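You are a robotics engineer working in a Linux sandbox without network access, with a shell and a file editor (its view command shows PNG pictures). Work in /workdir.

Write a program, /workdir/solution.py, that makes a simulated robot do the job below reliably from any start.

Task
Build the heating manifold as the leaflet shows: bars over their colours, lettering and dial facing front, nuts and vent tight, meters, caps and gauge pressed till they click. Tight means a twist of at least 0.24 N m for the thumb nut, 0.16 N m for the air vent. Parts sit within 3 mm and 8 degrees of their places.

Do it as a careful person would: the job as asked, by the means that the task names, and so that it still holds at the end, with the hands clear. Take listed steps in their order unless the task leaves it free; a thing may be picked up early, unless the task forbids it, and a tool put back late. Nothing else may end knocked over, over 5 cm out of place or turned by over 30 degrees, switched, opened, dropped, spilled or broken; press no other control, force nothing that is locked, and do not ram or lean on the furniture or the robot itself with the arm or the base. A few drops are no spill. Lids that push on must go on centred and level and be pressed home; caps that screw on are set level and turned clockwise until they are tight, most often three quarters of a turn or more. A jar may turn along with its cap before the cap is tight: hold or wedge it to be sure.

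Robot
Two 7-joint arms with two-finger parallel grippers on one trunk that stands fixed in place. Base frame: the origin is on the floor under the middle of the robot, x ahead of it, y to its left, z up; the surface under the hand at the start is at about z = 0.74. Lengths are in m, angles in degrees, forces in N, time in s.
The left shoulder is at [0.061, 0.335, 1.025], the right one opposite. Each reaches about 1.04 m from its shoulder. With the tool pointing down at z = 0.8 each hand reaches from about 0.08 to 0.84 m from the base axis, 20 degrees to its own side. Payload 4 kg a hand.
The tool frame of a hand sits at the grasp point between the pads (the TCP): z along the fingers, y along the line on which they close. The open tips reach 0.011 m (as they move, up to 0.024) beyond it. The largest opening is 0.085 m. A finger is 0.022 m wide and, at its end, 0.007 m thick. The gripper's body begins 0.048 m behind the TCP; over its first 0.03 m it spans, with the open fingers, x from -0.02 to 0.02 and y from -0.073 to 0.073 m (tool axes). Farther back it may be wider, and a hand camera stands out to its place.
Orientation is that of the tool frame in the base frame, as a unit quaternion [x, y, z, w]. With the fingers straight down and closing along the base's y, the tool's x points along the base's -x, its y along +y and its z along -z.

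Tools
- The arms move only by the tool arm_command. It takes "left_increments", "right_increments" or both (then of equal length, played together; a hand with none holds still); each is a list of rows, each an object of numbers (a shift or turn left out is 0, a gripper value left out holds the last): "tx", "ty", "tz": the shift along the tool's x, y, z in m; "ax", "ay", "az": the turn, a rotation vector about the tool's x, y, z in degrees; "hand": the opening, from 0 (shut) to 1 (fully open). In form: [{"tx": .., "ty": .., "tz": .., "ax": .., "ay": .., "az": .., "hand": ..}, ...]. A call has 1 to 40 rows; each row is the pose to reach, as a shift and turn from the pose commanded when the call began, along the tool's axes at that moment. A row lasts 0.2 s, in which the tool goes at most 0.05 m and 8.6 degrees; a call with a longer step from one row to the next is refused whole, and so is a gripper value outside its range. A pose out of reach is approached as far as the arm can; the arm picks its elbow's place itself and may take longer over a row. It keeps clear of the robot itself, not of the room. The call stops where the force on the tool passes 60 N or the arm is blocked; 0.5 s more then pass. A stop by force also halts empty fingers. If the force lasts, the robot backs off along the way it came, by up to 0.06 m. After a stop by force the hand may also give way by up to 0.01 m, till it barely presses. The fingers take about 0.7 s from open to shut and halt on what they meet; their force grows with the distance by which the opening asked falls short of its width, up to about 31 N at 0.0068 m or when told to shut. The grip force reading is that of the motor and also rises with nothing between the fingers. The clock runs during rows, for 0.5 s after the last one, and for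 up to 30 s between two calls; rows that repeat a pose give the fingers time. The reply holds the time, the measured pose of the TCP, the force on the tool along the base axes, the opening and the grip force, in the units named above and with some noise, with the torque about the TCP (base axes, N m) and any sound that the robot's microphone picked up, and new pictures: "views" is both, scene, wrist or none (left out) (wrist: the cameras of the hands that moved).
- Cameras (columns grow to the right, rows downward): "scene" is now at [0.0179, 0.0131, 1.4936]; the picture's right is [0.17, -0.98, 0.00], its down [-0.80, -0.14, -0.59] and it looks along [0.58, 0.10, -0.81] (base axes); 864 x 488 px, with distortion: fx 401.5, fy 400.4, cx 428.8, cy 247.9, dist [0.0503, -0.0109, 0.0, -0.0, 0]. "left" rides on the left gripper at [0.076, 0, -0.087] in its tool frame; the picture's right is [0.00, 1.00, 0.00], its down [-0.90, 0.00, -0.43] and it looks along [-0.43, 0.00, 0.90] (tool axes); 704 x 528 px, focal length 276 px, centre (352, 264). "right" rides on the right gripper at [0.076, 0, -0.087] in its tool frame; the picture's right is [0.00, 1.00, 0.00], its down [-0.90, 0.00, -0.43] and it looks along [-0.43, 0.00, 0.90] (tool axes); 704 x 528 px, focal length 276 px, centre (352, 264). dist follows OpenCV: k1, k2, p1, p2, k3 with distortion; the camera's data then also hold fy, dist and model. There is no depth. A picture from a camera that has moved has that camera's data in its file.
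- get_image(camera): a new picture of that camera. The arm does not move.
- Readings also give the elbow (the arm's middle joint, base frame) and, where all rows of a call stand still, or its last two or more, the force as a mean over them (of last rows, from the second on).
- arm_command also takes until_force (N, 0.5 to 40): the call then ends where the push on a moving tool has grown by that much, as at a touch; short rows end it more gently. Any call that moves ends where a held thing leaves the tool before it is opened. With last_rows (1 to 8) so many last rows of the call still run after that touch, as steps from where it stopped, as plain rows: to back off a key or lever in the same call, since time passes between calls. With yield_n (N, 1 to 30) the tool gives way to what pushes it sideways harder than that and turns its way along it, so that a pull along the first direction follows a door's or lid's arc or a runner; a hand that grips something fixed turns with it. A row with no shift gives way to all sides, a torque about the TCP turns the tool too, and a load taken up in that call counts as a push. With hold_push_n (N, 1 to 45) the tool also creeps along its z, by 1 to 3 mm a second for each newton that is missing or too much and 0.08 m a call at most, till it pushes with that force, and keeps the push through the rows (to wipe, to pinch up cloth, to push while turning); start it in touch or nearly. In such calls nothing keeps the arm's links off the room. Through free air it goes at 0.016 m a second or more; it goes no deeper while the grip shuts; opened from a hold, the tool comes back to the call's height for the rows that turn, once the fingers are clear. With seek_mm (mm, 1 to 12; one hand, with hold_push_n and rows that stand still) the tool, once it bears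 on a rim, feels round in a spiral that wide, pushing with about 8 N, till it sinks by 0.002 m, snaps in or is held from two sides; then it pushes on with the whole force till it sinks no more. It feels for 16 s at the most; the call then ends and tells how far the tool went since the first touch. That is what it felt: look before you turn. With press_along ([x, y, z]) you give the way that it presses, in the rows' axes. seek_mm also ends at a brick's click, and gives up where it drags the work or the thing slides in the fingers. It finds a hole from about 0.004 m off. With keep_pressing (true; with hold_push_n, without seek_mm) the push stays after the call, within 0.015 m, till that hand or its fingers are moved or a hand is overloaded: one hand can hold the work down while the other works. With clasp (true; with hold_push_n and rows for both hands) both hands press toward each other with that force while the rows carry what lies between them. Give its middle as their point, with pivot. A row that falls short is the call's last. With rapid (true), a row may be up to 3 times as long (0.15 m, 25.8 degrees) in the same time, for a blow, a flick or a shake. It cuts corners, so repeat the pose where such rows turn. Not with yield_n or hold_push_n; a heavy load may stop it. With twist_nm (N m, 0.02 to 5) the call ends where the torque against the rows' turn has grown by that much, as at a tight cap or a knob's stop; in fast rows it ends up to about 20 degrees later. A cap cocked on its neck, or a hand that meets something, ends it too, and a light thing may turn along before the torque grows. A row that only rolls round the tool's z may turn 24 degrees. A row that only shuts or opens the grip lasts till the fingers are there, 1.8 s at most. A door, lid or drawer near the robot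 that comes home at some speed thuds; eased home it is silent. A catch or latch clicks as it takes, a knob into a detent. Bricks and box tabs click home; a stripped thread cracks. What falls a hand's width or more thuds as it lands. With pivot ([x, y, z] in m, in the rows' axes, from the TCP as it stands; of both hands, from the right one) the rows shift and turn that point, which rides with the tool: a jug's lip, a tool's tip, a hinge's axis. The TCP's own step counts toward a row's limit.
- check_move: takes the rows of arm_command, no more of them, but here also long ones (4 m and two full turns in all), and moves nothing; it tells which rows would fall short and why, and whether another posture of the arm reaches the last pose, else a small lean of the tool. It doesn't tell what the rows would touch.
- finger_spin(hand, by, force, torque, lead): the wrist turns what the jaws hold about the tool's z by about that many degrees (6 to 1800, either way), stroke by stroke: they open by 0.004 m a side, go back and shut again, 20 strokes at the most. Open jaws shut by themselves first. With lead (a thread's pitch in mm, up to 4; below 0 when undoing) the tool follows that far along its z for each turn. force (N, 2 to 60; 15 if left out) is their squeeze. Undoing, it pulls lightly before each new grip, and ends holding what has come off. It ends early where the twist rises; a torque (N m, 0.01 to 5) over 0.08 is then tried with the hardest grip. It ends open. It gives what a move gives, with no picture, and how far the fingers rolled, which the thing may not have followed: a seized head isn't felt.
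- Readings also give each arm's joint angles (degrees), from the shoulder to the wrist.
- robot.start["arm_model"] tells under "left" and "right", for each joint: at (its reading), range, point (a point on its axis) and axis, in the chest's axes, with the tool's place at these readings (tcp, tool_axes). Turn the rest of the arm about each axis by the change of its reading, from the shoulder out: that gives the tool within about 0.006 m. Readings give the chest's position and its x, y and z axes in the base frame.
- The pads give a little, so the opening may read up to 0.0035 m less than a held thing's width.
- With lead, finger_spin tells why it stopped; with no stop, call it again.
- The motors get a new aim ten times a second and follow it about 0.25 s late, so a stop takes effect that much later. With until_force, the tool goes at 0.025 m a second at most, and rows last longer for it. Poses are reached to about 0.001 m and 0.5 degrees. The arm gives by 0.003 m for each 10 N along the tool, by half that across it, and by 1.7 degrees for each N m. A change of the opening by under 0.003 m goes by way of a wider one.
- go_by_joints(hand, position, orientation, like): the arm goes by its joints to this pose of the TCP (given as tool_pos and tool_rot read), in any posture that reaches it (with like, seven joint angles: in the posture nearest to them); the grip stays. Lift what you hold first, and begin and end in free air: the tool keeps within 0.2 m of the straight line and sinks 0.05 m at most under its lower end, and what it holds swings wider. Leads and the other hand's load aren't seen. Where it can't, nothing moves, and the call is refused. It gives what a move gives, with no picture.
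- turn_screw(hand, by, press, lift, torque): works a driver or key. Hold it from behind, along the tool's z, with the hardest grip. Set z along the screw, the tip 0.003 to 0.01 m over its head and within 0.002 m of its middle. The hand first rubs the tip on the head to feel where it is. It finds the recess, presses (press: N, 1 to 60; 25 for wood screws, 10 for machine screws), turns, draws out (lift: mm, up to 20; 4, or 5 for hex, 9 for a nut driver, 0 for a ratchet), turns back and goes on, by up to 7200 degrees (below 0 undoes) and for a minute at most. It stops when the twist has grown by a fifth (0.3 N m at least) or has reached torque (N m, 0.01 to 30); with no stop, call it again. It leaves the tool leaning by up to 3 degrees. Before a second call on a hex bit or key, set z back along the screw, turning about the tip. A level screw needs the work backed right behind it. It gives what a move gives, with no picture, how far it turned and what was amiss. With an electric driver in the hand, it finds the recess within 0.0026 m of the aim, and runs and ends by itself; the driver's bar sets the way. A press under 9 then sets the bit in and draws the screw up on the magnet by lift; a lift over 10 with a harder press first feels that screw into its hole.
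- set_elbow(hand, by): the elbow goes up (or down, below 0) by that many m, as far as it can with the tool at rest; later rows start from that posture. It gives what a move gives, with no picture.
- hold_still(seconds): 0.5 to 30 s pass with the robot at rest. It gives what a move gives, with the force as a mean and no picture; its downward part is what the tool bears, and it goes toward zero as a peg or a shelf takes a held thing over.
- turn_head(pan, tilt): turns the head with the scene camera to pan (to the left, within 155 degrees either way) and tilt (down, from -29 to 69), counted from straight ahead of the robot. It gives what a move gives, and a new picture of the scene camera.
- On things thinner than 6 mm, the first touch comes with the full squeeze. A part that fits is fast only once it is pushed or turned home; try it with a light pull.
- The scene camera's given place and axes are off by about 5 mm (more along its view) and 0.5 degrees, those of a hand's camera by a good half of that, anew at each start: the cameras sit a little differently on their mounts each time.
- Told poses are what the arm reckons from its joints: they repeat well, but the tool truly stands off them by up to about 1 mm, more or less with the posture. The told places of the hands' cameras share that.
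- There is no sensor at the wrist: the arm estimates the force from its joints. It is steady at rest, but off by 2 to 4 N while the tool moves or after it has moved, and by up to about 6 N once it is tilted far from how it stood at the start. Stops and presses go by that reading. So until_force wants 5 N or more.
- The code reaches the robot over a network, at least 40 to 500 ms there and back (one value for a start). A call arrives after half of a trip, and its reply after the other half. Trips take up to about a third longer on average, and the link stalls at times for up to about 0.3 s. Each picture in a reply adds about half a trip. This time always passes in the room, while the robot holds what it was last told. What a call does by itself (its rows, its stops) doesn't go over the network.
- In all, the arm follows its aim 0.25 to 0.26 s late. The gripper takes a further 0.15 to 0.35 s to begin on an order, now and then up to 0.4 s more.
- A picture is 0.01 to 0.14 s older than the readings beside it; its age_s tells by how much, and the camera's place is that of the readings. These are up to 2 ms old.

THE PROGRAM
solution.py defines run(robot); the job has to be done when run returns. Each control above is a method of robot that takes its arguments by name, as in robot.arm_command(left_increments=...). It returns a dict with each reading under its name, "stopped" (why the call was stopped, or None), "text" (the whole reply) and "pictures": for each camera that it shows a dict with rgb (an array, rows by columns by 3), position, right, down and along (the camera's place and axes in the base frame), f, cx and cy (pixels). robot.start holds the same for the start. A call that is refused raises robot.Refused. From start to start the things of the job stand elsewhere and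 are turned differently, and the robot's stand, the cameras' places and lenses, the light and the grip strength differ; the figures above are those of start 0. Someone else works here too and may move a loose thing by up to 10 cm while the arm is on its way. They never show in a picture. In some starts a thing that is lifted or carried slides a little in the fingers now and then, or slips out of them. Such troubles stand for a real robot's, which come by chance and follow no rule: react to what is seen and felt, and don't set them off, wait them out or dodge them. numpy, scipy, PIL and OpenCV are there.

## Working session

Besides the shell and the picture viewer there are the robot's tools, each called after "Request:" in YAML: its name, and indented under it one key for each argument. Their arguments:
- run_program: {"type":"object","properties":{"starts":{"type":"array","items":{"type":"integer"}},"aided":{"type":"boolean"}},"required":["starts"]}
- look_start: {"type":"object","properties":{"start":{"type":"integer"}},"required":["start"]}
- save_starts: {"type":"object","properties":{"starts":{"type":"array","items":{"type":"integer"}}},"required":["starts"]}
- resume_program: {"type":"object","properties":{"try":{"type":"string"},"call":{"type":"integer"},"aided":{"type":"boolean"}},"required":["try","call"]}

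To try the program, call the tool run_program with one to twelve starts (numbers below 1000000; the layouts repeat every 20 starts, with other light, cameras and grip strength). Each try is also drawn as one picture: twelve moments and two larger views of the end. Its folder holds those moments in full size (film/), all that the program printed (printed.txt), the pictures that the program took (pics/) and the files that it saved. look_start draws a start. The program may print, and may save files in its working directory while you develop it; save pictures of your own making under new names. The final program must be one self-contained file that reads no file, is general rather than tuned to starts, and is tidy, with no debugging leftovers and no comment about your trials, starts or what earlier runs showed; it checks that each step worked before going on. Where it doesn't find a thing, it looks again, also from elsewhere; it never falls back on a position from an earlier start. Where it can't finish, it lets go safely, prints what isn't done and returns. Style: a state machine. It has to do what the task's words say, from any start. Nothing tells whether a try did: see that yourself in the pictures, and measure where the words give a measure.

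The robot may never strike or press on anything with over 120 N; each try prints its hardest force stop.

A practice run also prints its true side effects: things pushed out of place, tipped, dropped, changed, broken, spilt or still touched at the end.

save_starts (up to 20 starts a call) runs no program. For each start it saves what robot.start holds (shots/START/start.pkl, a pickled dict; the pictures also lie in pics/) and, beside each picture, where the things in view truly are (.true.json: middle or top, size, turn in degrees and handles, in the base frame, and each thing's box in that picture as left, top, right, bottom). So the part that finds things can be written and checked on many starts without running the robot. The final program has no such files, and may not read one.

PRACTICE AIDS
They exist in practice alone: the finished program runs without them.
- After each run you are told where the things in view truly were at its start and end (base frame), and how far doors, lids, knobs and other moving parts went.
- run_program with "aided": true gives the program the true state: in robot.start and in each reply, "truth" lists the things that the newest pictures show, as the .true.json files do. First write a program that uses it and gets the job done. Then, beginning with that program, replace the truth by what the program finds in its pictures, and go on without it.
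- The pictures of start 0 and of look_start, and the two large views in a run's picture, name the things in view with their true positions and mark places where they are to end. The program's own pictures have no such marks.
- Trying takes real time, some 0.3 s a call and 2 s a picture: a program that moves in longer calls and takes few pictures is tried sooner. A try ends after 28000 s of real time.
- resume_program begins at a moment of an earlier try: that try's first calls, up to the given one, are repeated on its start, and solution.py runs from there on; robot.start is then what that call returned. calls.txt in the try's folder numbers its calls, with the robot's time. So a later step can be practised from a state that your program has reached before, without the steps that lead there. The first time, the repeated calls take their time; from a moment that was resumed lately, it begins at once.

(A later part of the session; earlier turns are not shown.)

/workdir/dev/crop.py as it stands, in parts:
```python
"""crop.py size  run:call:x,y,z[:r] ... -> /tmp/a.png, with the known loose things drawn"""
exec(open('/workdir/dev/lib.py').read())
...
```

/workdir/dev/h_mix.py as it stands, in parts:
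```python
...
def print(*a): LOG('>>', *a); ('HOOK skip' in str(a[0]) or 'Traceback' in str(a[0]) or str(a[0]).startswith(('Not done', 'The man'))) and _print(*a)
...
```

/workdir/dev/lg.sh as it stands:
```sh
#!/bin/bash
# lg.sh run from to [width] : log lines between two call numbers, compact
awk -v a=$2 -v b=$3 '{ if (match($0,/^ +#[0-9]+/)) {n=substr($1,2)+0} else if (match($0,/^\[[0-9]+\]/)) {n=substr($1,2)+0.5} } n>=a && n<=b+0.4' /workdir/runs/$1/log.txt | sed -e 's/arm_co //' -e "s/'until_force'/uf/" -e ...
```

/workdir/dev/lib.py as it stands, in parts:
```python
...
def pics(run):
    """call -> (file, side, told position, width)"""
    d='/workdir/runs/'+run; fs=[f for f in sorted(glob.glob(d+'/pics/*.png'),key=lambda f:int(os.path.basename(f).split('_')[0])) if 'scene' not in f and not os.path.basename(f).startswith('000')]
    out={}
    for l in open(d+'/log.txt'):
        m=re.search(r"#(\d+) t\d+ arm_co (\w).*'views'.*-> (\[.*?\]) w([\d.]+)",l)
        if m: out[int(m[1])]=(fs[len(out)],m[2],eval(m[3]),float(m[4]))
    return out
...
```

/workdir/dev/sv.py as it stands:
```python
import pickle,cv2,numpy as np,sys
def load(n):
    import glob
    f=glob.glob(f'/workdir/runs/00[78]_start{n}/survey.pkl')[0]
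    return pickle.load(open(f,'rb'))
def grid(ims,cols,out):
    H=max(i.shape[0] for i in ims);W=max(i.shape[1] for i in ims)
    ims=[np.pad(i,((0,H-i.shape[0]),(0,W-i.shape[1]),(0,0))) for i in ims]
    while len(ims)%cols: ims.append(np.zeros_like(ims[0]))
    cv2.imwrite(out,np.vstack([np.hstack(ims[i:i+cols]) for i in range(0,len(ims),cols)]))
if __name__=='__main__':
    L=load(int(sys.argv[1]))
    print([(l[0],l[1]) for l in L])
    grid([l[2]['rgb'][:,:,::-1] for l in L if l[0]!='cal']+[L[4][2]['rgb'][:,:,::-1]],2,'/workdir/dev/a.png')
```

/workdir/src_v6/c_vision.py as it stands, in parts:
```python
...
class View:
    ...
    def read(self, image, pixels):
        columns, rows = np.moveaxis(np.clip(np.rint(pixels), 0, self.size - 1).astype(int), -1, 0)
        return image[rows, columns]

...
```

Request:
run_program:
  starts: [412,413,414,415,416,417,418,419,420,421,422,423]

```text
start 412: the program ran to its end; ended at 1367 s after 574 calls; force stops 0; side effects: none; picture: runs/035_start412/film.png
truly, at the start (base frame, m): manifold bracket middle [0.586, -0.035, 0.789], turned 96.0 degrees; red manifold bar middle [0.798, 0.319, 0.78], turned -90.0 degrees; blue manifold bar middle [0.726, 0.319, 0.78], turned -90.0 degrees; clamp strap middle [0.536, 0.161, 0.748], turned 82.0 degrees; clamp strap middle [0.493, 0.268, 0.748], turned 107.0 degrees; red lock collar middle [0.742, -0.543, 0.752], turned 0.0 degrees; valve insert middle [0.454, -0.419, 0.755], turned 8.0 degrees; red lock collar middle [0.515, -0.478, 0.752], turned -126.0 degrees; valve insert middle [0.838, -0.339, 0.755], turned 11.0 degrees; red lock collar middle [0.807, -0.503, 0.752], turned 109.0 degrees; valve insert middle [0.428, -0.288, 0.755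], turned 73.0 degrees; thumb nut middle [0.556, 0.378, 0.749], turned -125.0 degrees; thumb nut middle [0.661, 0.271, 0.749], turned 55.0 degrees; flow meter middle [0.758, -0.247, 0.775], turned -88.0 degrees; blue valve cap middle [0.557, -0.289, 0.759], turned 9.0 degrees; flow meter middle [0.76, -0.307, 0.775], turned -88.0 degrees
truly, at the end (base frame, m): manifold bracket middle [0.586, -0.035, 0.789], turned 96.0 degrees; red manifold bar middle [0.63, -0.031, 0.794], turned 96.0 degrees; blue manifold bar middle [0.541, -0.04, 0.794], turned 96.0 degrees; clamp strap middle [0.599, -0.159, 0.814], turned -84.0 degrees; clamp strap middle [0.574, 0.089, 0.814], turned 96.0 degrees; red lock collar middle [0.628, -0.009, 0.824], turned 81.0 degrees; red lock collar middle [0.638, -0.108, 0.824], turned -46.0 degrees; red lock collar middle [0.634, -0.059, 0.824], turned -155.0 degrees; thumb nut middle [0.573, 0.089, 0.831], turned 152.0 degrees; thumb nut middle [0.598, -0.16, 0.831], turned -37.0 degrees; flow meter middle [0.638, -0.108, 0.844], turned -84.0 degrees; blue valve cap middle [0.549, -0.117, 0.831], turned 80.0 degrees; flow meter middle [0.633, -0.059, 0.844], turned -24.0 degrees; blue valve cap middle [0.544, -0.068, 0.831], turned -16.0 degrees; flow meter middle [0.628, -0.009, 0.844], turned 35.0 degrees; blue valve cap middle [0.539, -0.018, 0.831], turned 21.0 degrees
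insert 2: stopped in row 10 (right hand): the held thing left the tool; the commanded pose is now the measured one
The manifold is built.

start 413: the program ran to its end; ended at 1191 s after 469 calls; force stops 0; side effects: none; picture: runs/035_start413/film.png
truly, at the start (base frame, m): manifold bracket middle [0.609, 0.008, 0.789], turned -88.0 degrees; red manifold bar middle [0.789, 0.362, 0.78], turned -87.0 degrees; blue manifold bar middle [0.717, 0.358, 0.78], turned -87.0 degrees; clamp strap middle [0.494, 0.275, 0.748], turned -48.0 degrees; clamp strap middle [0.742, 0.045, 0.748], turned 0.0 degrees; red lock collar middle [0.752, -0.064, 0.752], turned 69.0 degrees; valve insert middle [0.547, -0.241, 0.755], turned -33.0 degrees; red lock collar middle [0.746, -0.494, 0.752], turned 6.0 degrees; valve insert middle [0.743, -0.117, 0.755], turned -161.0 degrees; red lock collar middle [0.687, -0.519, 0.752], turned 150.0 degrees; valve insert middle [0.462, -0.32, 0.755], turned 10.0 degrees; thumb nut middle [0.636, 0.347, 0.749], turned -105.0 degrees; thumb nut middle [0.645, 0.417, 0.749], turned 85.0 degrees; flow meter middle [0.78, -0.225, 0.775], turned -92.0 degrees; blue valve cap middle [0.525, -0.188, 0.759], turned -87.0 degrees; flow meter middle [0.778, -0.285, 0.775], turned -92.0 degrees
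truly, at the end (base frame, m): manifold bracket middle [0.609, 0.008, 0.789], turned -88.0 degrees; red manifold bar middle [0.565, 0.006, 0.794], turned -88.0 degrees; blue manifold bar middle [0.654, 0.009, 0.794], turned -87.0 degrees; clamp strap middle [0.614, -0.118, 0.814], turned -88.0 degrees; clamp strap middle [0.604, 0.132, 0.814], turned 92.0 degrees; red lock collar middle [0.562, 0.084, 0.824], turned 131.0 degrees; valve insert middle [0.653, 0.037, 0.828], turned -28.0 degrees; red lock collar middle [0.563, 0.034, 0.824], turned 81.0 degrees; red lock collar middle [0.565, -0.016, 0.824], turned -132.0 degrees; valve insert middle [0.655, -0.013, 0.828], turned 33.0 degrees; thumb nut middle [0.604, 0.133, 0.831], turned 165.0 degrees; thumb nut middle [0.614, -0.117, 0.831], turned -8.0 degrees; flow meter middle [0.561, 0.084, 0.844], turned -28.0 degrees; blue valve cap middle [0.651, 0.087, 0.831], turned -55.0 degrees; flow meter middle [0.563, 0.034, 0.844], turned -28.0 degrees; blue valve cap middle [0.655, -0.013, 0.831], turned -15.0 degrees
thumb nut 2: the thumb nut is not where it was
thumb nut 2: the thumb nut is not where it was
The manifold is built.

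start 414: the program ran to its end; ended at 1262 s after 469 calls; force stops 0; side effects: none; picture: runs/035_start414/film.png
truly, at the start (base frame, m): manifold bracket middle [0.596, 0.045, 0.789], turned 157.0 degrees; red manifold bar middle [0.732, 0.395, 0.78], turned -88.0 degrees; blue manifold bar middle [0.66, 0.393, 0.78], turned -88.0 degrees; clamp strap middle [0.491, 0.279, 0.748], turned -11.0 degrees; clamp strap middle [0.323, 0.407, 0.748], turned -177.0 degrees; red lock collar middle [0.523, -0.408, 0.752], turned 93.0 degrees; valve insert middle [0.395, -0.329, 0.755], turned -155.0 degrees; red lock collar middle [0.673, -0.444, 0.752], turned -108.0 degrees; valve insert middle [0.814, -0.291, 0.755], turned -74.0 degrees; red lock collar middle [0.685, -0.508, 0.752], turned -130.0 degrees; valve insert middle [0.549, -0.288, 0.755], turned -51.0 degrees; thumb nut middle [0.51, 0.435, 0.749], turned -122.0 degrees; thumb nut middle [0.576, 0.49, 0.749], turned -113.0 degrees; flow meter middle [0.732, -0.175, 0.775], turned -90.0 degrees; blue valve cap middle [0.5, -0.182, 0.759], turned 36.0 degrees; flow meter middle [0.732, -0.235, 0.775], turned -90.0 degrees
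truly, at the end (base frame, m): manifold bracket middle [0.596, 0.045, 0.789], turned 157.0 degrees; red manifold bar middle [0.613, 0.086, 0.794], turned 157.0 degrees; blue manifold bar middle [0.58, 0.003, 0.794], turned 157.0 degrees; clamp strap middle [0.712, -0.003, 0.814], turned -22.0 degrees; clamp strap middle [0.481, 0.093, 0.814], turned -22.0 degrees; red lock collar middle [0.686, 0.056, 0.824], turned 115.0 degrees; red lock collar middle [0.638, 0.075, 0.824], turned -117.0 degrees; red lock collar middle [0.593, 0.095, 0.824], turned -107.0 degrees; thumb nut middle [0.711, -0.003, 0.831], turned 116.0 degrees; thumb nut middle [0.48, 0.093, 0.831], turned 146.0 degrees; flow meter middle [0.685, 0.056, 0.844], turned -80.0 degrees; blue valve cap middle [0.605, -0.007, 0.831], turned 28.0 degrees; flow meter middle [0.639, 0.076, 0.844], turned -69.0 degrees; blue valve cap middle [0.652, -0.027, 0.831], turned 137.0 degrees; flow meter middle [0.593, 0.095, 0.844], turned -144.0 degrees; blue valve cap middle [0.559, 0.012, 0.831], turned -107.0 degrees
The manifold is built.

start 415: the program ran to its end; ended at 1360 s after 462 calls; force stops 0; side effects: none; picture: runs/035_start415/film.png
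truly, at the start (base frame, m): manifold bracket middle [0.557, 0.049, 0.789], turned -89.0 degrees; red manifold bar middle [0.758, 0.444, 0.78], turned -79.0 degrees; blue manifold bar middle [0.687, 0.43, 0.78], turned -79.0 degrees; clamp strap middle [0.4, 0.054, 0.748], turned 36.0 degrees; clamp strap middle [0.526, 0.539, 0.748], turned -119.0 degrees; red lock collar middle [0.352, -0.222, 0.752], turned -62.0 degrees; valve insert middle [0.822, -0.373, 0.755], turned 29.0 degrees; red lock collar middle [0.441, -0.342, 0.752], turned 154.0 degrees; valve insert middle [0.519, -0.138, 0.755], turned 157.0 degrees; red lock collar middle [0.825, -0.27, 0.752], turned 179.0 degrees; valve insert middle [0.679, -0.074, 0.755], turned -132.0 degrees; thumb nut middle [0.521, 0.368, 0.749], turned -68.0 degrees; thumb nut middle [0.573, 0.445, 0.749], turned -56.0 degrees; flow meter middle [0.732, -0.175, 0.775], turned -90.0 degrees; blue valve cap middle [0.519, -0.194, 0.759], turned -73.0 degrees; flow meter middle [0.732, -0.235, 0.775], turned -90.0 degrees
truly, at the end (base frame, m): manifold bracket middle [0.557, 0.049, 0.789], turned -89.0 degrees; red manifold bar middle [0.512, 0.047, 0.794], turned -89.0 degrees; blue manifold bar middle [0.601, 0.05, 0.794], turned -89.0 degrees; clamp strap middle [0.554, 0.173, 0.814], turned 91.0 degrees; clamp strap middle [0.559, -0.077, 0.814], turned -88.0 degrees; red lock collar middle [0.51, 0.125, 0.824], turned 0.0 degrees; valve insert middle [0.602, 0.027, 0.828], turned 90.0 degrees; red lock collar middle [0.512, 0.076, 0.824], turned -146.0 degrees; valve insert middle [0.601, 0.078, 0.828], turned 152.0 degrees; red lock collar middle [0.511, 0.025, 0.824], turned -121.0 degrees; thumb nut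 middle [0.554, 0.174, 0.831], turned -132.0 degrees; thumb nut middle [0.559, -0.076, 0.831], turned -171.0 degrees; flow meter middle [0.51, 0.125, 0.844], turned -87.0 degrees; blue valve cap middle [0.6, 0.128, 0.831], turned -87.0 degrees; flow meter middle [0.511, 0.075, 0.844], turned -29.0 degrees; blue valve cap middle [0.601, 0.078, 0.831], turned -31.0 degrees
cap 2: the cap is not where it was
cap 2: the cap is not where it was
The manifold is built.

start 416: the program ran to its end; ended at 1176 s after 459 calls; force stops 0; side effects: none; picture: runs/035_start416/film.png
truly, at the start (base frame, m): manifold bracket middle [0.646, -0.007, 0.789], turned -89.0 degrees; red manifold bar middle [0.788, 0.379, 0.78], turned -91.0 degrees; blue manifold bar middle [0.716, 0.38, 0.78], turned -91.0 degrees; clamp strap middle [0.447, 0.149, 0.748], turned 97.0 degrees; clamp strap middle [0.378, 0.297, 0.748], turned 143.0 degrees; red lock collar middle [0.4, -0.236, 0.752], turned -13.0 degrees; valve insert middle [0.661, -0.46, 0.755], turned 63.0 degrees; red lock collar middle [0.46, -0.314, 0.752], turned -41.0 degrees; valve insert middle [0.801, -0.113, 0.755], turned 175.0 degrees; red lock collar middle [0.455, -0.085, 0.752], turned 115.0 degrees; valve insert middle [0.604, -0.447, 0.755], turned -99.0 degrees; thumb nut middle [0.573, 0.398, 0.749], turned 85.0 degrees; thumb nut middle [0.63, 0.319, 0.749], turned -119.0 degrees; flow meter middle [0.792, -0.224, 0.775], turned -92.0 degrees; blue valve cap middle [0.608, -0.212, 0.759], turned -99.0 degrees; flow meter middle [0.79, -0.284, 0.775], turned -92.0 degrees
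truly, at the end (base frame, m): manifold bracket middle [0.646, -0.007, 0.789], turned -89.0 degrees; red manifold bar middle [0.601, -0.007, 0.794], turned -89.0 degrees; blue manifold bar middle [0.691, -0.005, 0.794], turned -89.0 degrees; clamp strap middle [0.645, 0.118, 0.814], turned 91.0 degrees; clamp strap middle [0.649, -0.131, 0.814], turned -89.0 degrees; red lock collar middle [0.601, 0.021, 0.824], turned 34.0 degrees; red lock collar middle [0.602, -0.029, 0.824], turned 20.0 degrees; valve insert middle [0.69, 0.072, 0.828], turned -149.0 degrees; red lock collar middle [0.6, 0.072, 0.824], turned 146.0 degrees; valve insert middle [0.691, 0.023, 0.828], turned -29.0 degrees; thumb nut middle [0.649, -0.132, 0.831], turned -18.0 degrees; thumb nut middle [0.644, 0.118, 0.831], turned 165.0 degrees; flow meter middle [0.6, 0.071, 0.844], turned -28.0 degrees; blue valve cap middle [0.69, 0.073, 0.831], turned -98.0 degrees; flow meter middle [0.601, 0.021, 0.844], turned -30.0 degrees; blue valve cap middle [0.691, 0.023, 0.831], turned -53.0 degrees
The manifold is built.

start 417: the program ran to its end; ended at 1235 s after 528 calls; force stops 0; side effects: none; picture: runs/035_start417/film.png
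truly, at the start (base frame, m): manifold bracket middle [0.58, 0.068, 0.789], turned -90.0 degrees; red manifold bar middle [0.735, 0.406, 0.78], turned -86.0 degrees; blue manifold bar middle [0.663, 0.401, 0.78], turned -86.0 degrees; clamp strap middle [0.471, 0.292, 0.748], turned 0.0 degrees; clamp strap middle [0.375, 0.355, 0.748], turned -89.0 degrees; red lock collar middle [0.38, 0.023, 0.752], turned 29.0 degrees; valve insert middle [0.614, -0.416, 0.755], turned 164.0 degrees; red lock collar middle [0.763, -0.434, 0.752], turned 81.0 degrees; valve insert middle [0.631, -0.28, 0.755], turned 44.0 degrees; red lock collar middle [0.589, -0.138, 0.752], turned -112.0 degrees; valve insert middle [0.835, -0.23, 0.755], turned 120.0 degrees; thumb nut middle [0.559, 0.342, 0.749], turned 73.0 degrees; thumb nut middle [0.488, 0.451, 0.749], turned 103.0 degrees; flow meter middle [0.735, -0.178, 0.775], turned -91.0 degrees; blue valve cap middle [0.517, -0.202, 0.759], turned -115.0 degrees; flow meter middle [0.734, -0.238, 0.775], turned -91.0 degrees
truly, at the end (base frame, m): manifold bracket middle [0.58, 0.068, 0.789], turned -90.0 degrees; red manifold bar middle [0.535, 0.068, 0.794], turned -90.0 degrees; blue manifold bar middle [0.624, 0.067, 0.794], turned -90.0 degrees; clamp strap middle [0.581, 0.192, 0.814], turned 90.0 degrees; clamp strap middle [0.579, -0.057, 0.814], turned -90.0 degrees; red lock collar middle [0.536, 0.146, 0.824], turned 14.0 degrees; red lock collar middle [0.534, 0.046, 0.824], turned 156.0 degrees; red lock collar middle [0.536, 0.096, 0.824], turned -128.0 degrees; thumb nut middle [0.58, 0.193, 0.831], turned -2.0 degrees; thumb nut middle [0.579, -0.057, 0.831], turned 1.0 degrees; flow meter middle [0.535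, 0.146, 0.844], turned -30.0 degrees; blue valve cap middle [0.625, 0.145, 0.831], turned -131.0 degrees; flow meter middle [0.535, 0.096, 0.844], turned -29.0 degrees; blue valve cap middle [0.625, 0.095, 0.832], turned -47.0 degrees; flow meter middle [0.535, 0.046, 0.844], turned -90.0 degrees; blue valve cap middle [0.624, 0.045, 0.831], turned -37.0 degrees
The manifold is built.

start 418: the program ran to its end; ended at 1221 s after 454 calls; force stops 0; side effects: none; picture: runs/035_start418/film.png
truly, at the start (base frame, m): manifold bracket middle [0.518, 0.076, 0.789], turned -168.0 degrees; red manifold bar middle [0.73, 0.418, 0.78], turned -89.0 degrees; blue manifold bar middle [0.658, 0.417, 0.78], turned -89.0 degrees; clamp strap middle [0.521, 0.321, 0.748], turned -173.0 degrees; clamp strap middle [0.589, 0.277, 0.748], turned -3.0 degrees; red lock collar middle [0.589, -0.107, 0.752], turned -179.0 degrees; valve insert middle [0.642, -0.437, 0.755], turned -40.0 degrees; red lock collar middle [0.437, -0.34, 0.752], turned 123.0 degrees; valve insert middle [0.638, -0.092, 0.755], turned 53.0 degrees; red lock collar middle [0.334, -0.161, 0.752], turned 5.0 degrees; valve insert middle [0.81, -0.23, 0.755], turned -91.0 degrees; thumb nut middle [0.404, 0.341, 0.749], turned -100.0 degrees; thumb nut middle [0.581, 0.502, 0.749], turned -70.0 degrees; flow meter middle [0.72, -0.174, 0.775], turned -92.0 degrees; blue valve cap middle [0.526, -0.17, 0.759], turned -116.0 degrees; flow meter middle [0.718, -0.234, 0.775], turned -92.0 degrees
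truly, at the end (base frame, m): manifold bracket middle [0.518, 0.076, 0.789], turned -168.0 degrees; red manifold bar middle [0.508, 0.12, 0.794], turned -168.0 degrees; blue manifold bar middle [0.528, 0.032, 0.794], turned -168.0 degrees; clamp strap middle [0.396, 0.049, 0.814], turned -168.0 degrees; clamp strap middle [0.64, 0.102, 0.814], turned 13.0 degrees; red lock collar middle [0.585, 0.135, 0.824], turned -153.0 degrees; red lock collar middle [0.486, 0.115, 0.824], turned 165.0 degrees; red lock collar middle [0.535, 0.125, 0.824], turned -43.0 degrees; thumb nut middle [0.64, 0.102, 0.831], turned -161.0 degrees; thumb nut middle [0.395, 0.05, 0.831], turned -176.0 degrees; flow meter middle [0.584, 0.136, 0.844], turned -47.0 degrees; blue valve cap middle [0.604, 0.049, 0.831], turned -89.0 degrees; flow meter middle [0.535, 0.126, 0.844], turned -46.0 degrees; blue valve cap middle [0.555, 0.038, 0.831], turned -39.0 degrees; flow meter middle [0.486, 0.115, 0.844], turned -108.0 degrees; blue valve cap middle [0.506, 0.028, 0.831], turned -13.0 degrees
The manifold is built.

start 419: the program ran to its end; ended at 1240 s after 467 calls; force stops 0; side effects: none; picture: runs/035_start419/film.png
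truly, at the start (base frame, m): manifold bracket middle [0.496, -0.115, 0.789], turned -23.0 degrees; red manifold bar middle [0.735, 0.218, 0.78], turned -87.0 degrees; blue manifold bar middle [0.663, 0.214, 0.78], turned -87.0 degrees; clamp strap middle [0.407, 0.173, 0.748], turned -175.0 degrees; clamp strap middle [0.54, 0.129, 0.748], turned 11.0 degrees; red lock collar middle [0.337, -0.423, 0.752], turned 175.0 degrees; valve insert middle [0.702, -0.125, 0.755], turned 83.0 degrees; red lock collar middle [0.578, -0.643, 0.752], turned -3.0 degrees; valve insert middle [0.837, -0.357, 0.755], turned 148.0 degrees; red lock collar middle [0.451, -0.404, 0.752], turned -114.0 degrees; valve insert middle [0.831, -0.407, 0.755], turned -112.0 degrees; thumb nut middle [0.523, 0.253, 0.749], turned -114.0 degrees; thumb nut middle [0.588, 0.346, 0.749], turned -88.0 degrees; flow meter middle [0.731, -0.338, 0.775], turned -92.0 degrees; blue valve cap middle [0.528, -0.306, 0.759], turned -89.0 degrees; flow meter middle [0.728, -0.398, 0.775], turned -92.0 degrees
truly, at the end (base frame, m): manifold bracket middle [0.496, -0.115, 0.789], turned -23.0 degrees; red manifold bar middle [0.478, -0.157, 0.794], turned -23.0 degrees; blue manifold bar middle [0.513, -0.074, 0.794], turned -23.0 degrees; clamp strap middle [0.38, -0.067, 0.814], turned 157.0 degrees; clamp strap middle [0.611, -0.163, 0.814], turned -23.0 degrees; red lock collar middle [0.451, -0.145, 0.824], turned -178.0 degrees; valve insert middle [0.442, -0.043, 0.828], turned 97.0 degrees; red lock collar middle [0.497, -0.165, 0.824], turned 34.0 degrees; red lock collar middle [0.406, -0.126, 0.824], turned -92.0 degrees; thumb nut middle [0.381, -0.067, 0.831], turned 159.0 degrees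; thumb nut middle [0.611, -0.163, 0.831], turned -173.0 degrees; flow meter middle [0.406, -0.127, 0.844], turned -83.0 degrees; blue valve cap middle [0.441, -0.043, 0.831], turned -82.0 degrees; flow meter middle [0.452, -0.146, 0.844], turned -82.0 degrees; blue valve cap middle [0.488, -0.063, 0.831], turned -95.0 degrees; flow meter middle [0.498, -0.165, 0.844], turned -24.0 degrees
The manifold is built.

start 420: the program ran to its end; ended at 1351 s after 538 calls; force stops 0; side effects: none; picture: runs/035_start420/film.png
truly, at the start (base frame, m): manifold bracket middle [0.616, 0.057, 0.789], turned -87.0 degrees; red manifold bar middle [0.738, 0.44, 0.78], turned -97.0 degrees; blue manifold bar middle [0.666, 0.449, 0.78], turned -97.0 degrees; clamp strap middle [0.464, 0.347, 0.748], turned 85.0 degrees; clamp strap middle [0.363, 0.064, 0.748], turned -169.0 degrees; red lock collar middle [0.482, 0.123, 0.752], turned 165.0 degrees; valve insert middle [0.438, -0.07, 0.755], turned 133.0 degrees; red lock collar middle [0.493, -0.203, 0.752], turned -5.0 degrees; valve insert middle [0.809, -0.411, 0.755], turned -171.0 degrees; red lock collar middle [0.826, -0.283, 0.752], turned -145.0 degrees; valve insert middle [0.638, -0.136, 0.755], turned -61.0 degrees; thumb nut middle [0.437, 0.448, 0.749], turned -100.0 degrees; thumb nut middle [0.545, 0.473, 0.749], turned -97.0 degrees; flow meter middle [0.735, -0.2, 0.775], turned -93.0 degrees; blue valve cap middle [0.561, -0.182, 0.759], turned 29.0 degrees; flow meter middle [0.732, -0.26, 0.775], turned -93.0 degrees
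truly, at the end (base frame, m): manifold bracket middle [0.616, 0.057, 0.789], turned -87.0 degrees; red manifold bar middle [0.571, 0.054, 0.794], turned -87.0 degrees; blue manifold bar middle [0.661, 0.06, 0.794], turned -87.0 degrees; clamp strap middle [0.61, 0.181, 0.814], turned 93.0 degrees; clamp strap middle [0.623, -0.068, 0.814], turned 93.0 degrees; red lock collar middle [0.568, 0.132, 0.824], turned 147.0 degrees; red lock collar middle [0.57, 0.082, 0.824], turned 48.0 degrees; red lock collar middle [0.573, 0.032, 0.824], turned -83.0 degrees; thumb nut middle [0.622, -0.068, 0.831], turned 156.0 degrees; thumb nut middle [0.609, 0.181, 0.831], turned -175.0 degrees; flow meter middle [0.567, 0.132, 0.844], turned -86.0 degrees; blue valve cap middle [0.657, 0.138, 0.831], turned 17.0 degrees; flow meter middle [0.57, 0.082, 0.844], turned -27.0 degrees; blue valve cap middle [0.659, 0.088, 0.831], turned -35.0 degrees; flow meter middle [0.572, 0.032, 0.844], turned -88.0 degrees; blue valve cap middle [0.662, 0.038, 0.831], turned -8.0 degrees
insert 1: stopped in row 1 (right hand): the held thing left the tool; the commanded pose is now the measured one
insert 1: stopped in row 9 (right hand): the held thing left the tool; the commanded pose is now the measured one
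collar 1: the collar is not where it was
The manifold is built.

start 421: the program ran to its end; ended at 1226 s after 476 calls; force stops 0; side effects: none; picture: runs/035_start421/film.png
truly, at the start (base frame, m): manifold bracket middle [0.591, 0.057, 0.789], turned -24.0 degrees; red manifold bar middle [0.781, 0.37, 0.78], turned -88.0 degrees; blue manifold bar middle [0.709, 0.368, 0.78], turned -88.0 degrees; clamp strap middle [0.403, 0.309, 0.748], turned 70.0 degrees; clamp strap middle [0.426, 0.468, 0.748], turned 157.0 degrees; red lock collar middle [0.778, -0.419, 0.752], turned -118.0 degrees; valve insert middle [0.427, -0.342, 0.755], turned 29.0 degrees; red lock collar middle [0.564, -0.418, 0.752], turned -127.0 degrees; valve insert middle [0.884, -0.25, 0.755], turned -89.0 degrees; red lock collar middle [0.386, -0.224, 0.752], turned 114.0 degrees; valve insert middle [0.53, -0.119, 0.755], turned 7.0 degrees; thumb nut middle [0.556, 0.373, 0.749], turned -59.0 degrees; thumb nut middle [0.624, 0.341, 0.749], turned -22.0 degrees; flow meter middle [0.776, -0.133, 0.775], turned -92.0 degrees; blue valve cap middle [0.593, -0.142, 0.759], turned -92.0 degrees; flow meter middle [0.774, -0.193, 0.775], turned -92.0 degrees
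truly, at the end (base frame, m): manifold bracket middle [0.591, 0.057, 0.789], turned -24.0 degrees; red manifold bar middle [0.574, 0.016, 0.794], turned -24.0 degrees; blue manifold bar middle [0.61, 0.098, 0.794], turned -24.0 degrees; clamp strap middle [0.477, 0.108, 0.814], turned -24.0 degrees; clamp strap middle [0.705, 0.007, 0.814], turned 156.0 degrees; red lock collar middle [0.594, 0.008, 0.824], turned -112.0 degrees; red lock collar middle [0.547, 0.028, 0.824], turned -106.0 degrees; red lock collar middle [0.503, 0.049, 0.824], turned 105.0 degrees; thumb nut middle [0.705, 0.006, 0.831], turned -128.0 degrees; thumb nut middle [0.477, 0.108, 0.831], turned -90.0 degrees; flow meter middle [0.502, 0.048, 0.844], turned -85.0 degrees; blue valve cap middle [0.539, 0.13, 0.831], turned -71.0 degrees; flow meter middle [0.548, 0.028, 0.844], turned -24.0 degrees; blue valve cap middle [0.63, 0.089, 0.831], turned -82.0 degrees; flow meter middle [0.594, 0.007, 0.844], turned -144.0 degrees; blue valve cap middle [0.584, 0.11, 0.831], turned -93.0 degrees
insert 3: the insert is not where it was
air vent: the manifold is not where it was
The manifold is built.

start 422: the program ran to its end; ended at 1376 s after 512 calls; force stops 0; side effects: none; picture: runs/035_start422/film.png
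truly, at the start (base frame, m): manifold bracket middle [0.57, -0.075, 0.789], turned 24.0 degrees; red manifold bar middle [0.795, 0.257, 0.78], turned -90.0 degrees; blue manifold bar middle [0.723, 0.257, 0.78], turned -90.0 degrees; clamp strap middle [0.493, 0.174, 0.748], turned -124.0 degrees; clamp strap middle [0.387, 0.295, 0.748], turned -164.0 degrees; red lock collar middle [0.497, -0.345, 0.752], turned 43.0 degrees; valve insert middle [0.888, -0.392, 0.755], turned 96.0 degrees; red lock collar middle [0.524, -0.414, 0.752], turned -54.0 degrees; valve insert middle [0.603, -0.342, 0.755], turned 17.0 degrees; red lock collar middle [0.54, -0.569, 0.752], turned 121.0 degrees; valve insert middle [0.392, -0.339, 0.755], turned -92.0 degrees; thumb nut middle [0.5, 0.26, 0.749], turned -148.0 degrees; thumb nut middle [0.538, 0.334, 0.749], turned -142.0 degrees; flow meter middle [0.786, -0.331, 0.775], turned -88.0 degrees; blue valve cap middle [0.69, -0.253, 0.759], turned -7.0 degrees; flow meter middle [0.788, -0.391, 0.775], turned -88.0 degrees
truly, at the end (base frame, m): manifold bracket middle [0.57, -0.075, 0.789], turned 24.0 degrees; red manifold bar middle [0.589, -0.116, 0.794], turned 24.0 degrees; blue manifold bar middle [0.552, -0.034, 0.794], turned 24.0 degrees; clamp strap middle [0.457, -0.127, 0.814], turned -156.0 degrees; clamp strap middle [0.684, -0.025, 0.814], turned 24.0 degrees; red lock collar middle [0.518, -0.148, 0.824], turned 68.0 degrees; red lock collar middle [0.563, -0.127, 0.824], turned -21.0 degrees; red lock collar middle [0.608, -0.108, 0.824], turned 175.0 degrees; thumb nut middle [0.456, -0.126, 0.831], turned 130.0 degrees; thumb nut middle [0.684, -0.024, 0.831], turned 167.0 degrees; flow meter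 middle [0.517, -0.148, 0.844], turned -39.0 degrees; blue valve cap middle [0.481, -0.066, 0.831], turned 31.0 degrees; flow meter middle [0.563, -0.128, 0.844], turned -38.0 degrees; blue valve cap middle [0.526, -0.046, 0.831], turned 54.0 degrees; flow meter middle [0.609, -0.107, 0.844], turned -35.0 degrees; blue valve cap middle [0.572, -0.025, 0.831], turned -64.0 degrees
insert 2: stopped in row 8 (right hand): the held thing left the tool; the commanded pose is now the measured one
collar 2: the collar is not where it was
The manifold is built.

start 423: the program ran to its end; ended at 1195 s after 466 calls; force stops 0; side effects: none; picture: runs/035_start423/film.png
truly, at the start (base frame, m): manifold bracket middle [0.408, 0.132, 0.789], turned -165.0 degrees; red manifold bar middle [0.729, 0.401, 0.78], turned -87.0 degrees; blue manifold bar middle [0.658, 0.397, 0.78], turned -87.0 degrees; clamp strap middle [0.65, 0.027, 0.748], turned 42.0 degrees; clamp strap middle [0.438, 0.393, 0.748], turned -42.0 degrees; red lock collar middle [0.421, -0.117, 0.752], turned 107.0 degrees; valve insert middle [0.498, -0.084, 0.755], turned 162.0 degrees; red lock collar middle [0.657, -0.513, 0.752], turned 167.0 degrees; valve insert middle [0.621, -0.091, 0.755], turned 92.0 degrees; red lock collar middle [0.388, -0.434, 0.752], turned -59.0 degrees; valve insert middle [0.566, -0.434, 0.755], turned -85.0 degrees; thumb nut middle [0.581, 0.332, 0.749], turned -94.0 degrees; thumb nut middle [0.464, 0.291, 0.749], turned -79.0 degrees; flow meter middle [0.722, -0.233, 0.775], turned -85.0 degrees; blue valve cap middle [0.564, -0.247, 0.759], turned -97.0 degrees; flow meter middle [0.727, -0.292, 0.775], turned -85.0 degrees
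truly, at the end (base frame, m): manifold bracket middle [0.409, 0.132, 0.789], turned -165.0 degrees; red manifold bar middle [0.397, 0.175, 0.794], turned -165.0 degrees; blue manifold bar middle [0.42, 0.089, 0.794], turned -165.0 degrees; clamp strap middle [0.53, 0.164, 0.814], turned 15.0 degrees; clamp strap middle [0.288, 0.099, 0.814], turned -165.0 degrees; red lock collar middle [0.472, 0.195, 0.824], turned 137.0 degrees; red lock collar middle [0.375, 0.169, 0.824], turned -132.0 degrees; red lock collar middle [0.424, 0.182, 0.824], turned 1.0 degrees; thumb nut middle [0.288, 0.1, 0.831], turned 170.0 degrees; thumb nut middle [0.529, 0.164, 0.831], turned -143.0 degrees; flow meter middle [0.473, 0.195, 0.844], turned -45.0 degrees; blue valve cap middle [0.447, 0.096, 0.831], turned -66.0 degrees; flow meter middle [0.424, 0.182, 0.844], turned -46.0 degrees; blue valve cap middle [0.496, 0.108, 0.831], turned -90.0 degrees; flow meter middle [0.376, 0.169, 0.844], turned 14.0 degrees; blue valve cap middle [0.399, 0.083, 0.831], turned -19.0 degrees
The manifold is built.
```

```bash
cd /workdir; cat > /tmp/t56.py <<'E'
exec(open('/workdir/dev/lib.py').read())
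ims=[]
for run in sorted(glob.glob('/workdir/runs/%s_*'%sys.argv[1])):
    im=cv2.imread(run+'/film.png'); print(run,im.shape)
    break
E
python3 /tmp/t56.py 035; grep -h -c "snap" runs/035_*/log.txt | tr '\n' ' '; echo; grep -h "twist\|tight" runs/035_start412/log.txt | head
```

```text
/workdir/runs/035_start412 (1000, 1280, 3)
7 7 7 7 7 7 7 7 7 7 7 7 
[129] tighten thumb nut 1
[191] tighten thumb nut 2
[410] tighten air vent
```

View /workdir/runs/035_start421/film.png

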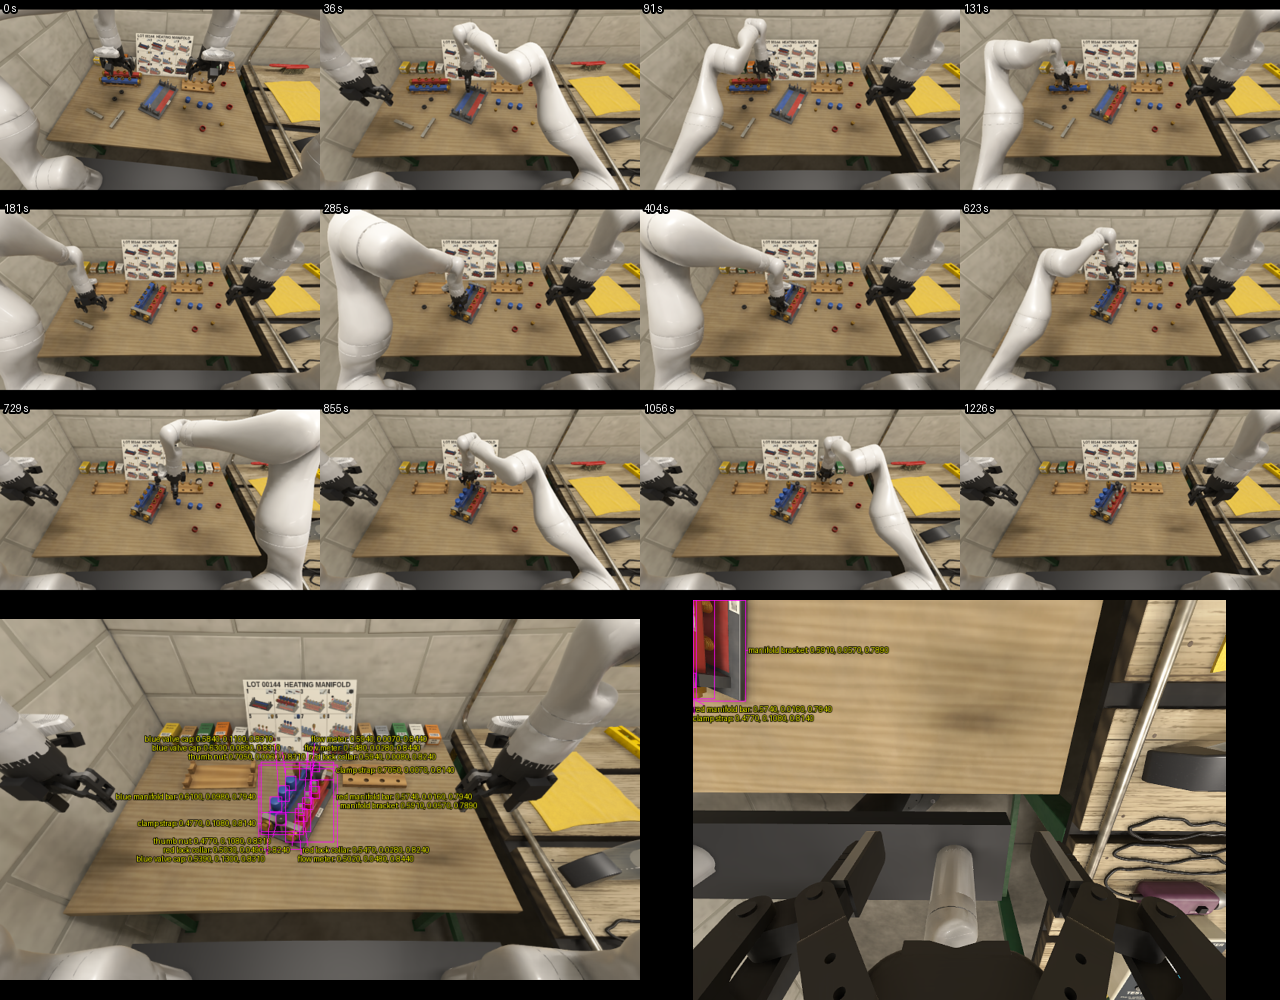

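```bash
cd /workdir; cat > dev/ends.py <<'E'
"""ends.py NNN -> /tmp/a.png: the last wrist picture and the scene's middle at the end, for each try"""
import sys,glob,os,cv2,numpy as np
ims=[]
for run in sorted(glob.glob('/workdir/runs/%s_*'%sys.argv[1])):
    f=sorted((f for f in glob.glob(run+'/pics/*.png') if 'scene' not in f),key=lambda f:int(os.path.basename(f).split('_')[0]))[-1]
    a=cv2.resize(cv2.imread(f)[0:400,130:570],(275,250),interpolation=cv2.INTER_AREA)
    s=cv2.imread(sorted(glob.glob(run+'/film/*.png'))[-1]); hsv=cv2.cvtColor(s,cv2.COLOR_BGR2HSV)
    m=(hsv[...,0]>100)&(hsv[...,0]<125)&(hsv[...,1]>140)&(hsv[...,2]>50); m[:165]=0
    y,x=np.nonzero(m); x,y=int(np.median(x)),int(np.median(y))
    b=cv2.resize(s[y-75:y+75,x-68:x+67],(225,250),interpolation=cv2.INTER_CUBIC)
    im=np.hstack([a,b]); cv2.putText(im,run.split('start')[1],(2,14),0,0.5,(0,255,255),2); ims.append(im)
while len(ims)%3: ims.append(ims[0]*0)
cv2.imwrite('/tmp/a.png',np.vstack([np.hstack(ims[i:i+3]) for i in range(0,len(ims),3)]))
E
python3 dev/ends.py 035; cat dev/tl.sh; bash dev/lg.sh 035_start412 410 440 | cut -c1-110
```

```text
#!/bin/bash
# tl.sh run from to : compact log of turning
dev/lg.sh $1 $2 $3 200 | grep -v "^T \(red\|blue\|clamp\)" | sed -e 's/ t[0-9]* / /' -e 's/ -> / /' -e 's/T thumb nut/N/' -e 's/T manifold bracket/BR/' -e 's/T air vent/V/' -e 's/j3,7/j/' | tr -s ' ' | cut -c1-${4:-100}
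#410 t990 l n1 -> [533,35.8,871.4] w30.8 F[-0.3,-3.5,1.2] g32 T0.01 j3,7 -6,-3 ey199   
plan air vent left air vent [533.3,36.4,817.6,-32.3,0] hand yaw 148 lean 0  cpu 0.7
[410] tighten air vent
#411 t993 l n11 -> [532.7,36.6,871.4] w39.5 F[-0.7,-0.4,-0.7] g0 T-0.04 j3,7 13,-67 ey156   
#412 t998 l n20 -> [533.1,35.5,870.8] w30.8 F[0.4,-4.3,-0.3] g12 T0.03 j3,7 -25,61 ey242   
#413 t1003 l n20 -> [533.4,36.3,870.9] w40.5 F[0.5,-1,-1] g0 T0.04 j3,7 13,-68 ey156   
#414 t1008 l n20 -> [533.1,35.4,870.7] w30.8 F[0.3,-2.7,-0.7] g12 T-0.06 j3,7 -26,61 ey242   
#415 t1013 l n20 -> [533.5,36.3,871] w40.1 F[-1.4,-0.9,-0.5] g0 T0.06 j3,7 13,-68 ey156   
#416 t1018 l n20 -> [533.1,35.6,870.2] w30.8 F[-0.6,-4.5,-0.9] g12 T-0.03 j3,7 -26,61 ey244   
#417 t1023 l n20 -> [533.5,36.3,870.2] w40.5 F[-0.3,-1.8,0.1] g0 T0.05 j3,7 13,-67 ey156   
#418 t1028 l n20 -> [532.9,35.7,869.6] w30.8 F[1.4,-3.4,0] g12 T-0.03 j3,7 -26,61 ey243   
#419 t1033 l n20 -> [533,36.3,869.2] w40.5 F[0.1,-0.6,-0.7] g0 T0.07 j3,7 13,-68 ey155   
#420 t1038 l n20 -> [533,35.8,868.7] w30.8 F[1.9,-3.2,-0.9] g12 T0.04 j3,7 -26,61 ey244   
#421 t1043 l n20 -> [533.2,37.3,869] w40.5 F[0.5,-1,-0.6] g0 T-0.09 j3,7 12,-67 ey156   
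#422 t1048 l n20 -> [533,35.4,868.8] w30.8 F[1.7,-4.3,0.8] g12 T-0.03 j3,7 -26,61 ey243   
#423 t1053 l n20 -> [533,36.4,868.4] w40.1 F[0.8,-2.1,-1] g0 T-0.01 j3,7 12,-67 ey156   
#424 t1058 l n20 -> [533.1,35.7,867.9] w30.8 F[0.6,-3.1,-0.5] g12 T-0.04 j3,7 -26,61 ey244   
#425 t1063 l n20 -> [533.8,37.2,868.2] w40.5 F[0.8,-0.8,-2.1] g0 T0.04 j3,7 12,-67 ey156   
#426 t1068 l n20 -> [533.1,35.4,867.7] w30.4 F[-0.2,-2.6,0.8] g12 T0.09 j3,7 -26,61 ey243   
#427 t1073 l n20 -> [533.1,36.6,867.9] w40.1 F[0.3,-2.4,-1.3] g0 T-0.1 j3,7 12,-67 ey156   
#428 t1078 l n20 -> [533,35.7,867.1] w30.8 F[-0.6,-3.3,-0.6] g12 T0.02 j3,7 -26,61 ey243   
#429 t1083 l n20 -> [533.1,36.9,867.2] w40.5 F[-0.4,-0.1,0.9] g0 T0.03 j3,7 12,-68 ey156   
#430 t1088 l n20 -> [533.3,36.8,866.9] w30.8 F[0.3,-3,-1] g14 T0.11 j3,7 -26,61 ey244   
#431 t1092 l n16 -> [532.6,36.2,866.7] w40.5 F[1.3,-1.6,0.6] g0 T-0.08 j3,7 5,-42 ey174   
#432 t1094 l n4 -> [534.8,35.9,867] w30.8 F[2.5,-3.9,-0.3] g32 T0.51 j3,7 2,-33 ey180   
#433 t1096 l n5 -> [533.5,36,866.8] w30.8 F[0.3,-3,-1.6] g31 T0.29 j3,7 -1,-22 ey187   
#434 t1097 l n4 -> [533.1,36.2,866.9] w30.8 F[0.2,-4.2,-1.2] g32 T0.47 j3,7 -4,-13 ey194   
#435 t1098 l n4 -> [532.7,36.3,867] w30.8 F[-0.2,-2.8,-1.8] g32 T0.2 j3,7 -7,-3 ey201   
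#436 t1100 l n4 -> [533.1,36.1,867] w30.8 F[0.6,-1.8,-0.3] g32 T0.53 j3,7 -10,6 ey207   
#437 t1101 l n4 -> [533.1,36.2,867] w30.8 F[0,-2.5,-0.9] g32 T0.34 j3,7 -13,16 ey214   
#438 t1103 l n4 -> [533.1,36.5,867] w30.8 F[-1.9,-2.9,0.2] g32 T0.38 j3,7 -15,25 ey220   
#439 t1104 l n4 -> [533.2,36.3,867.1] w30.8 F[-1.3,-3.5,-0.7] g32 T0.3 j3,7 -18,35 ey227   
[439] release air vent
#440 t1105 l n1 -> [533.4,36.8,866.6] w39.5 F[-1,-2.1,-1.4] g0 T0.04 j3,7 -18,36 ey227   
```

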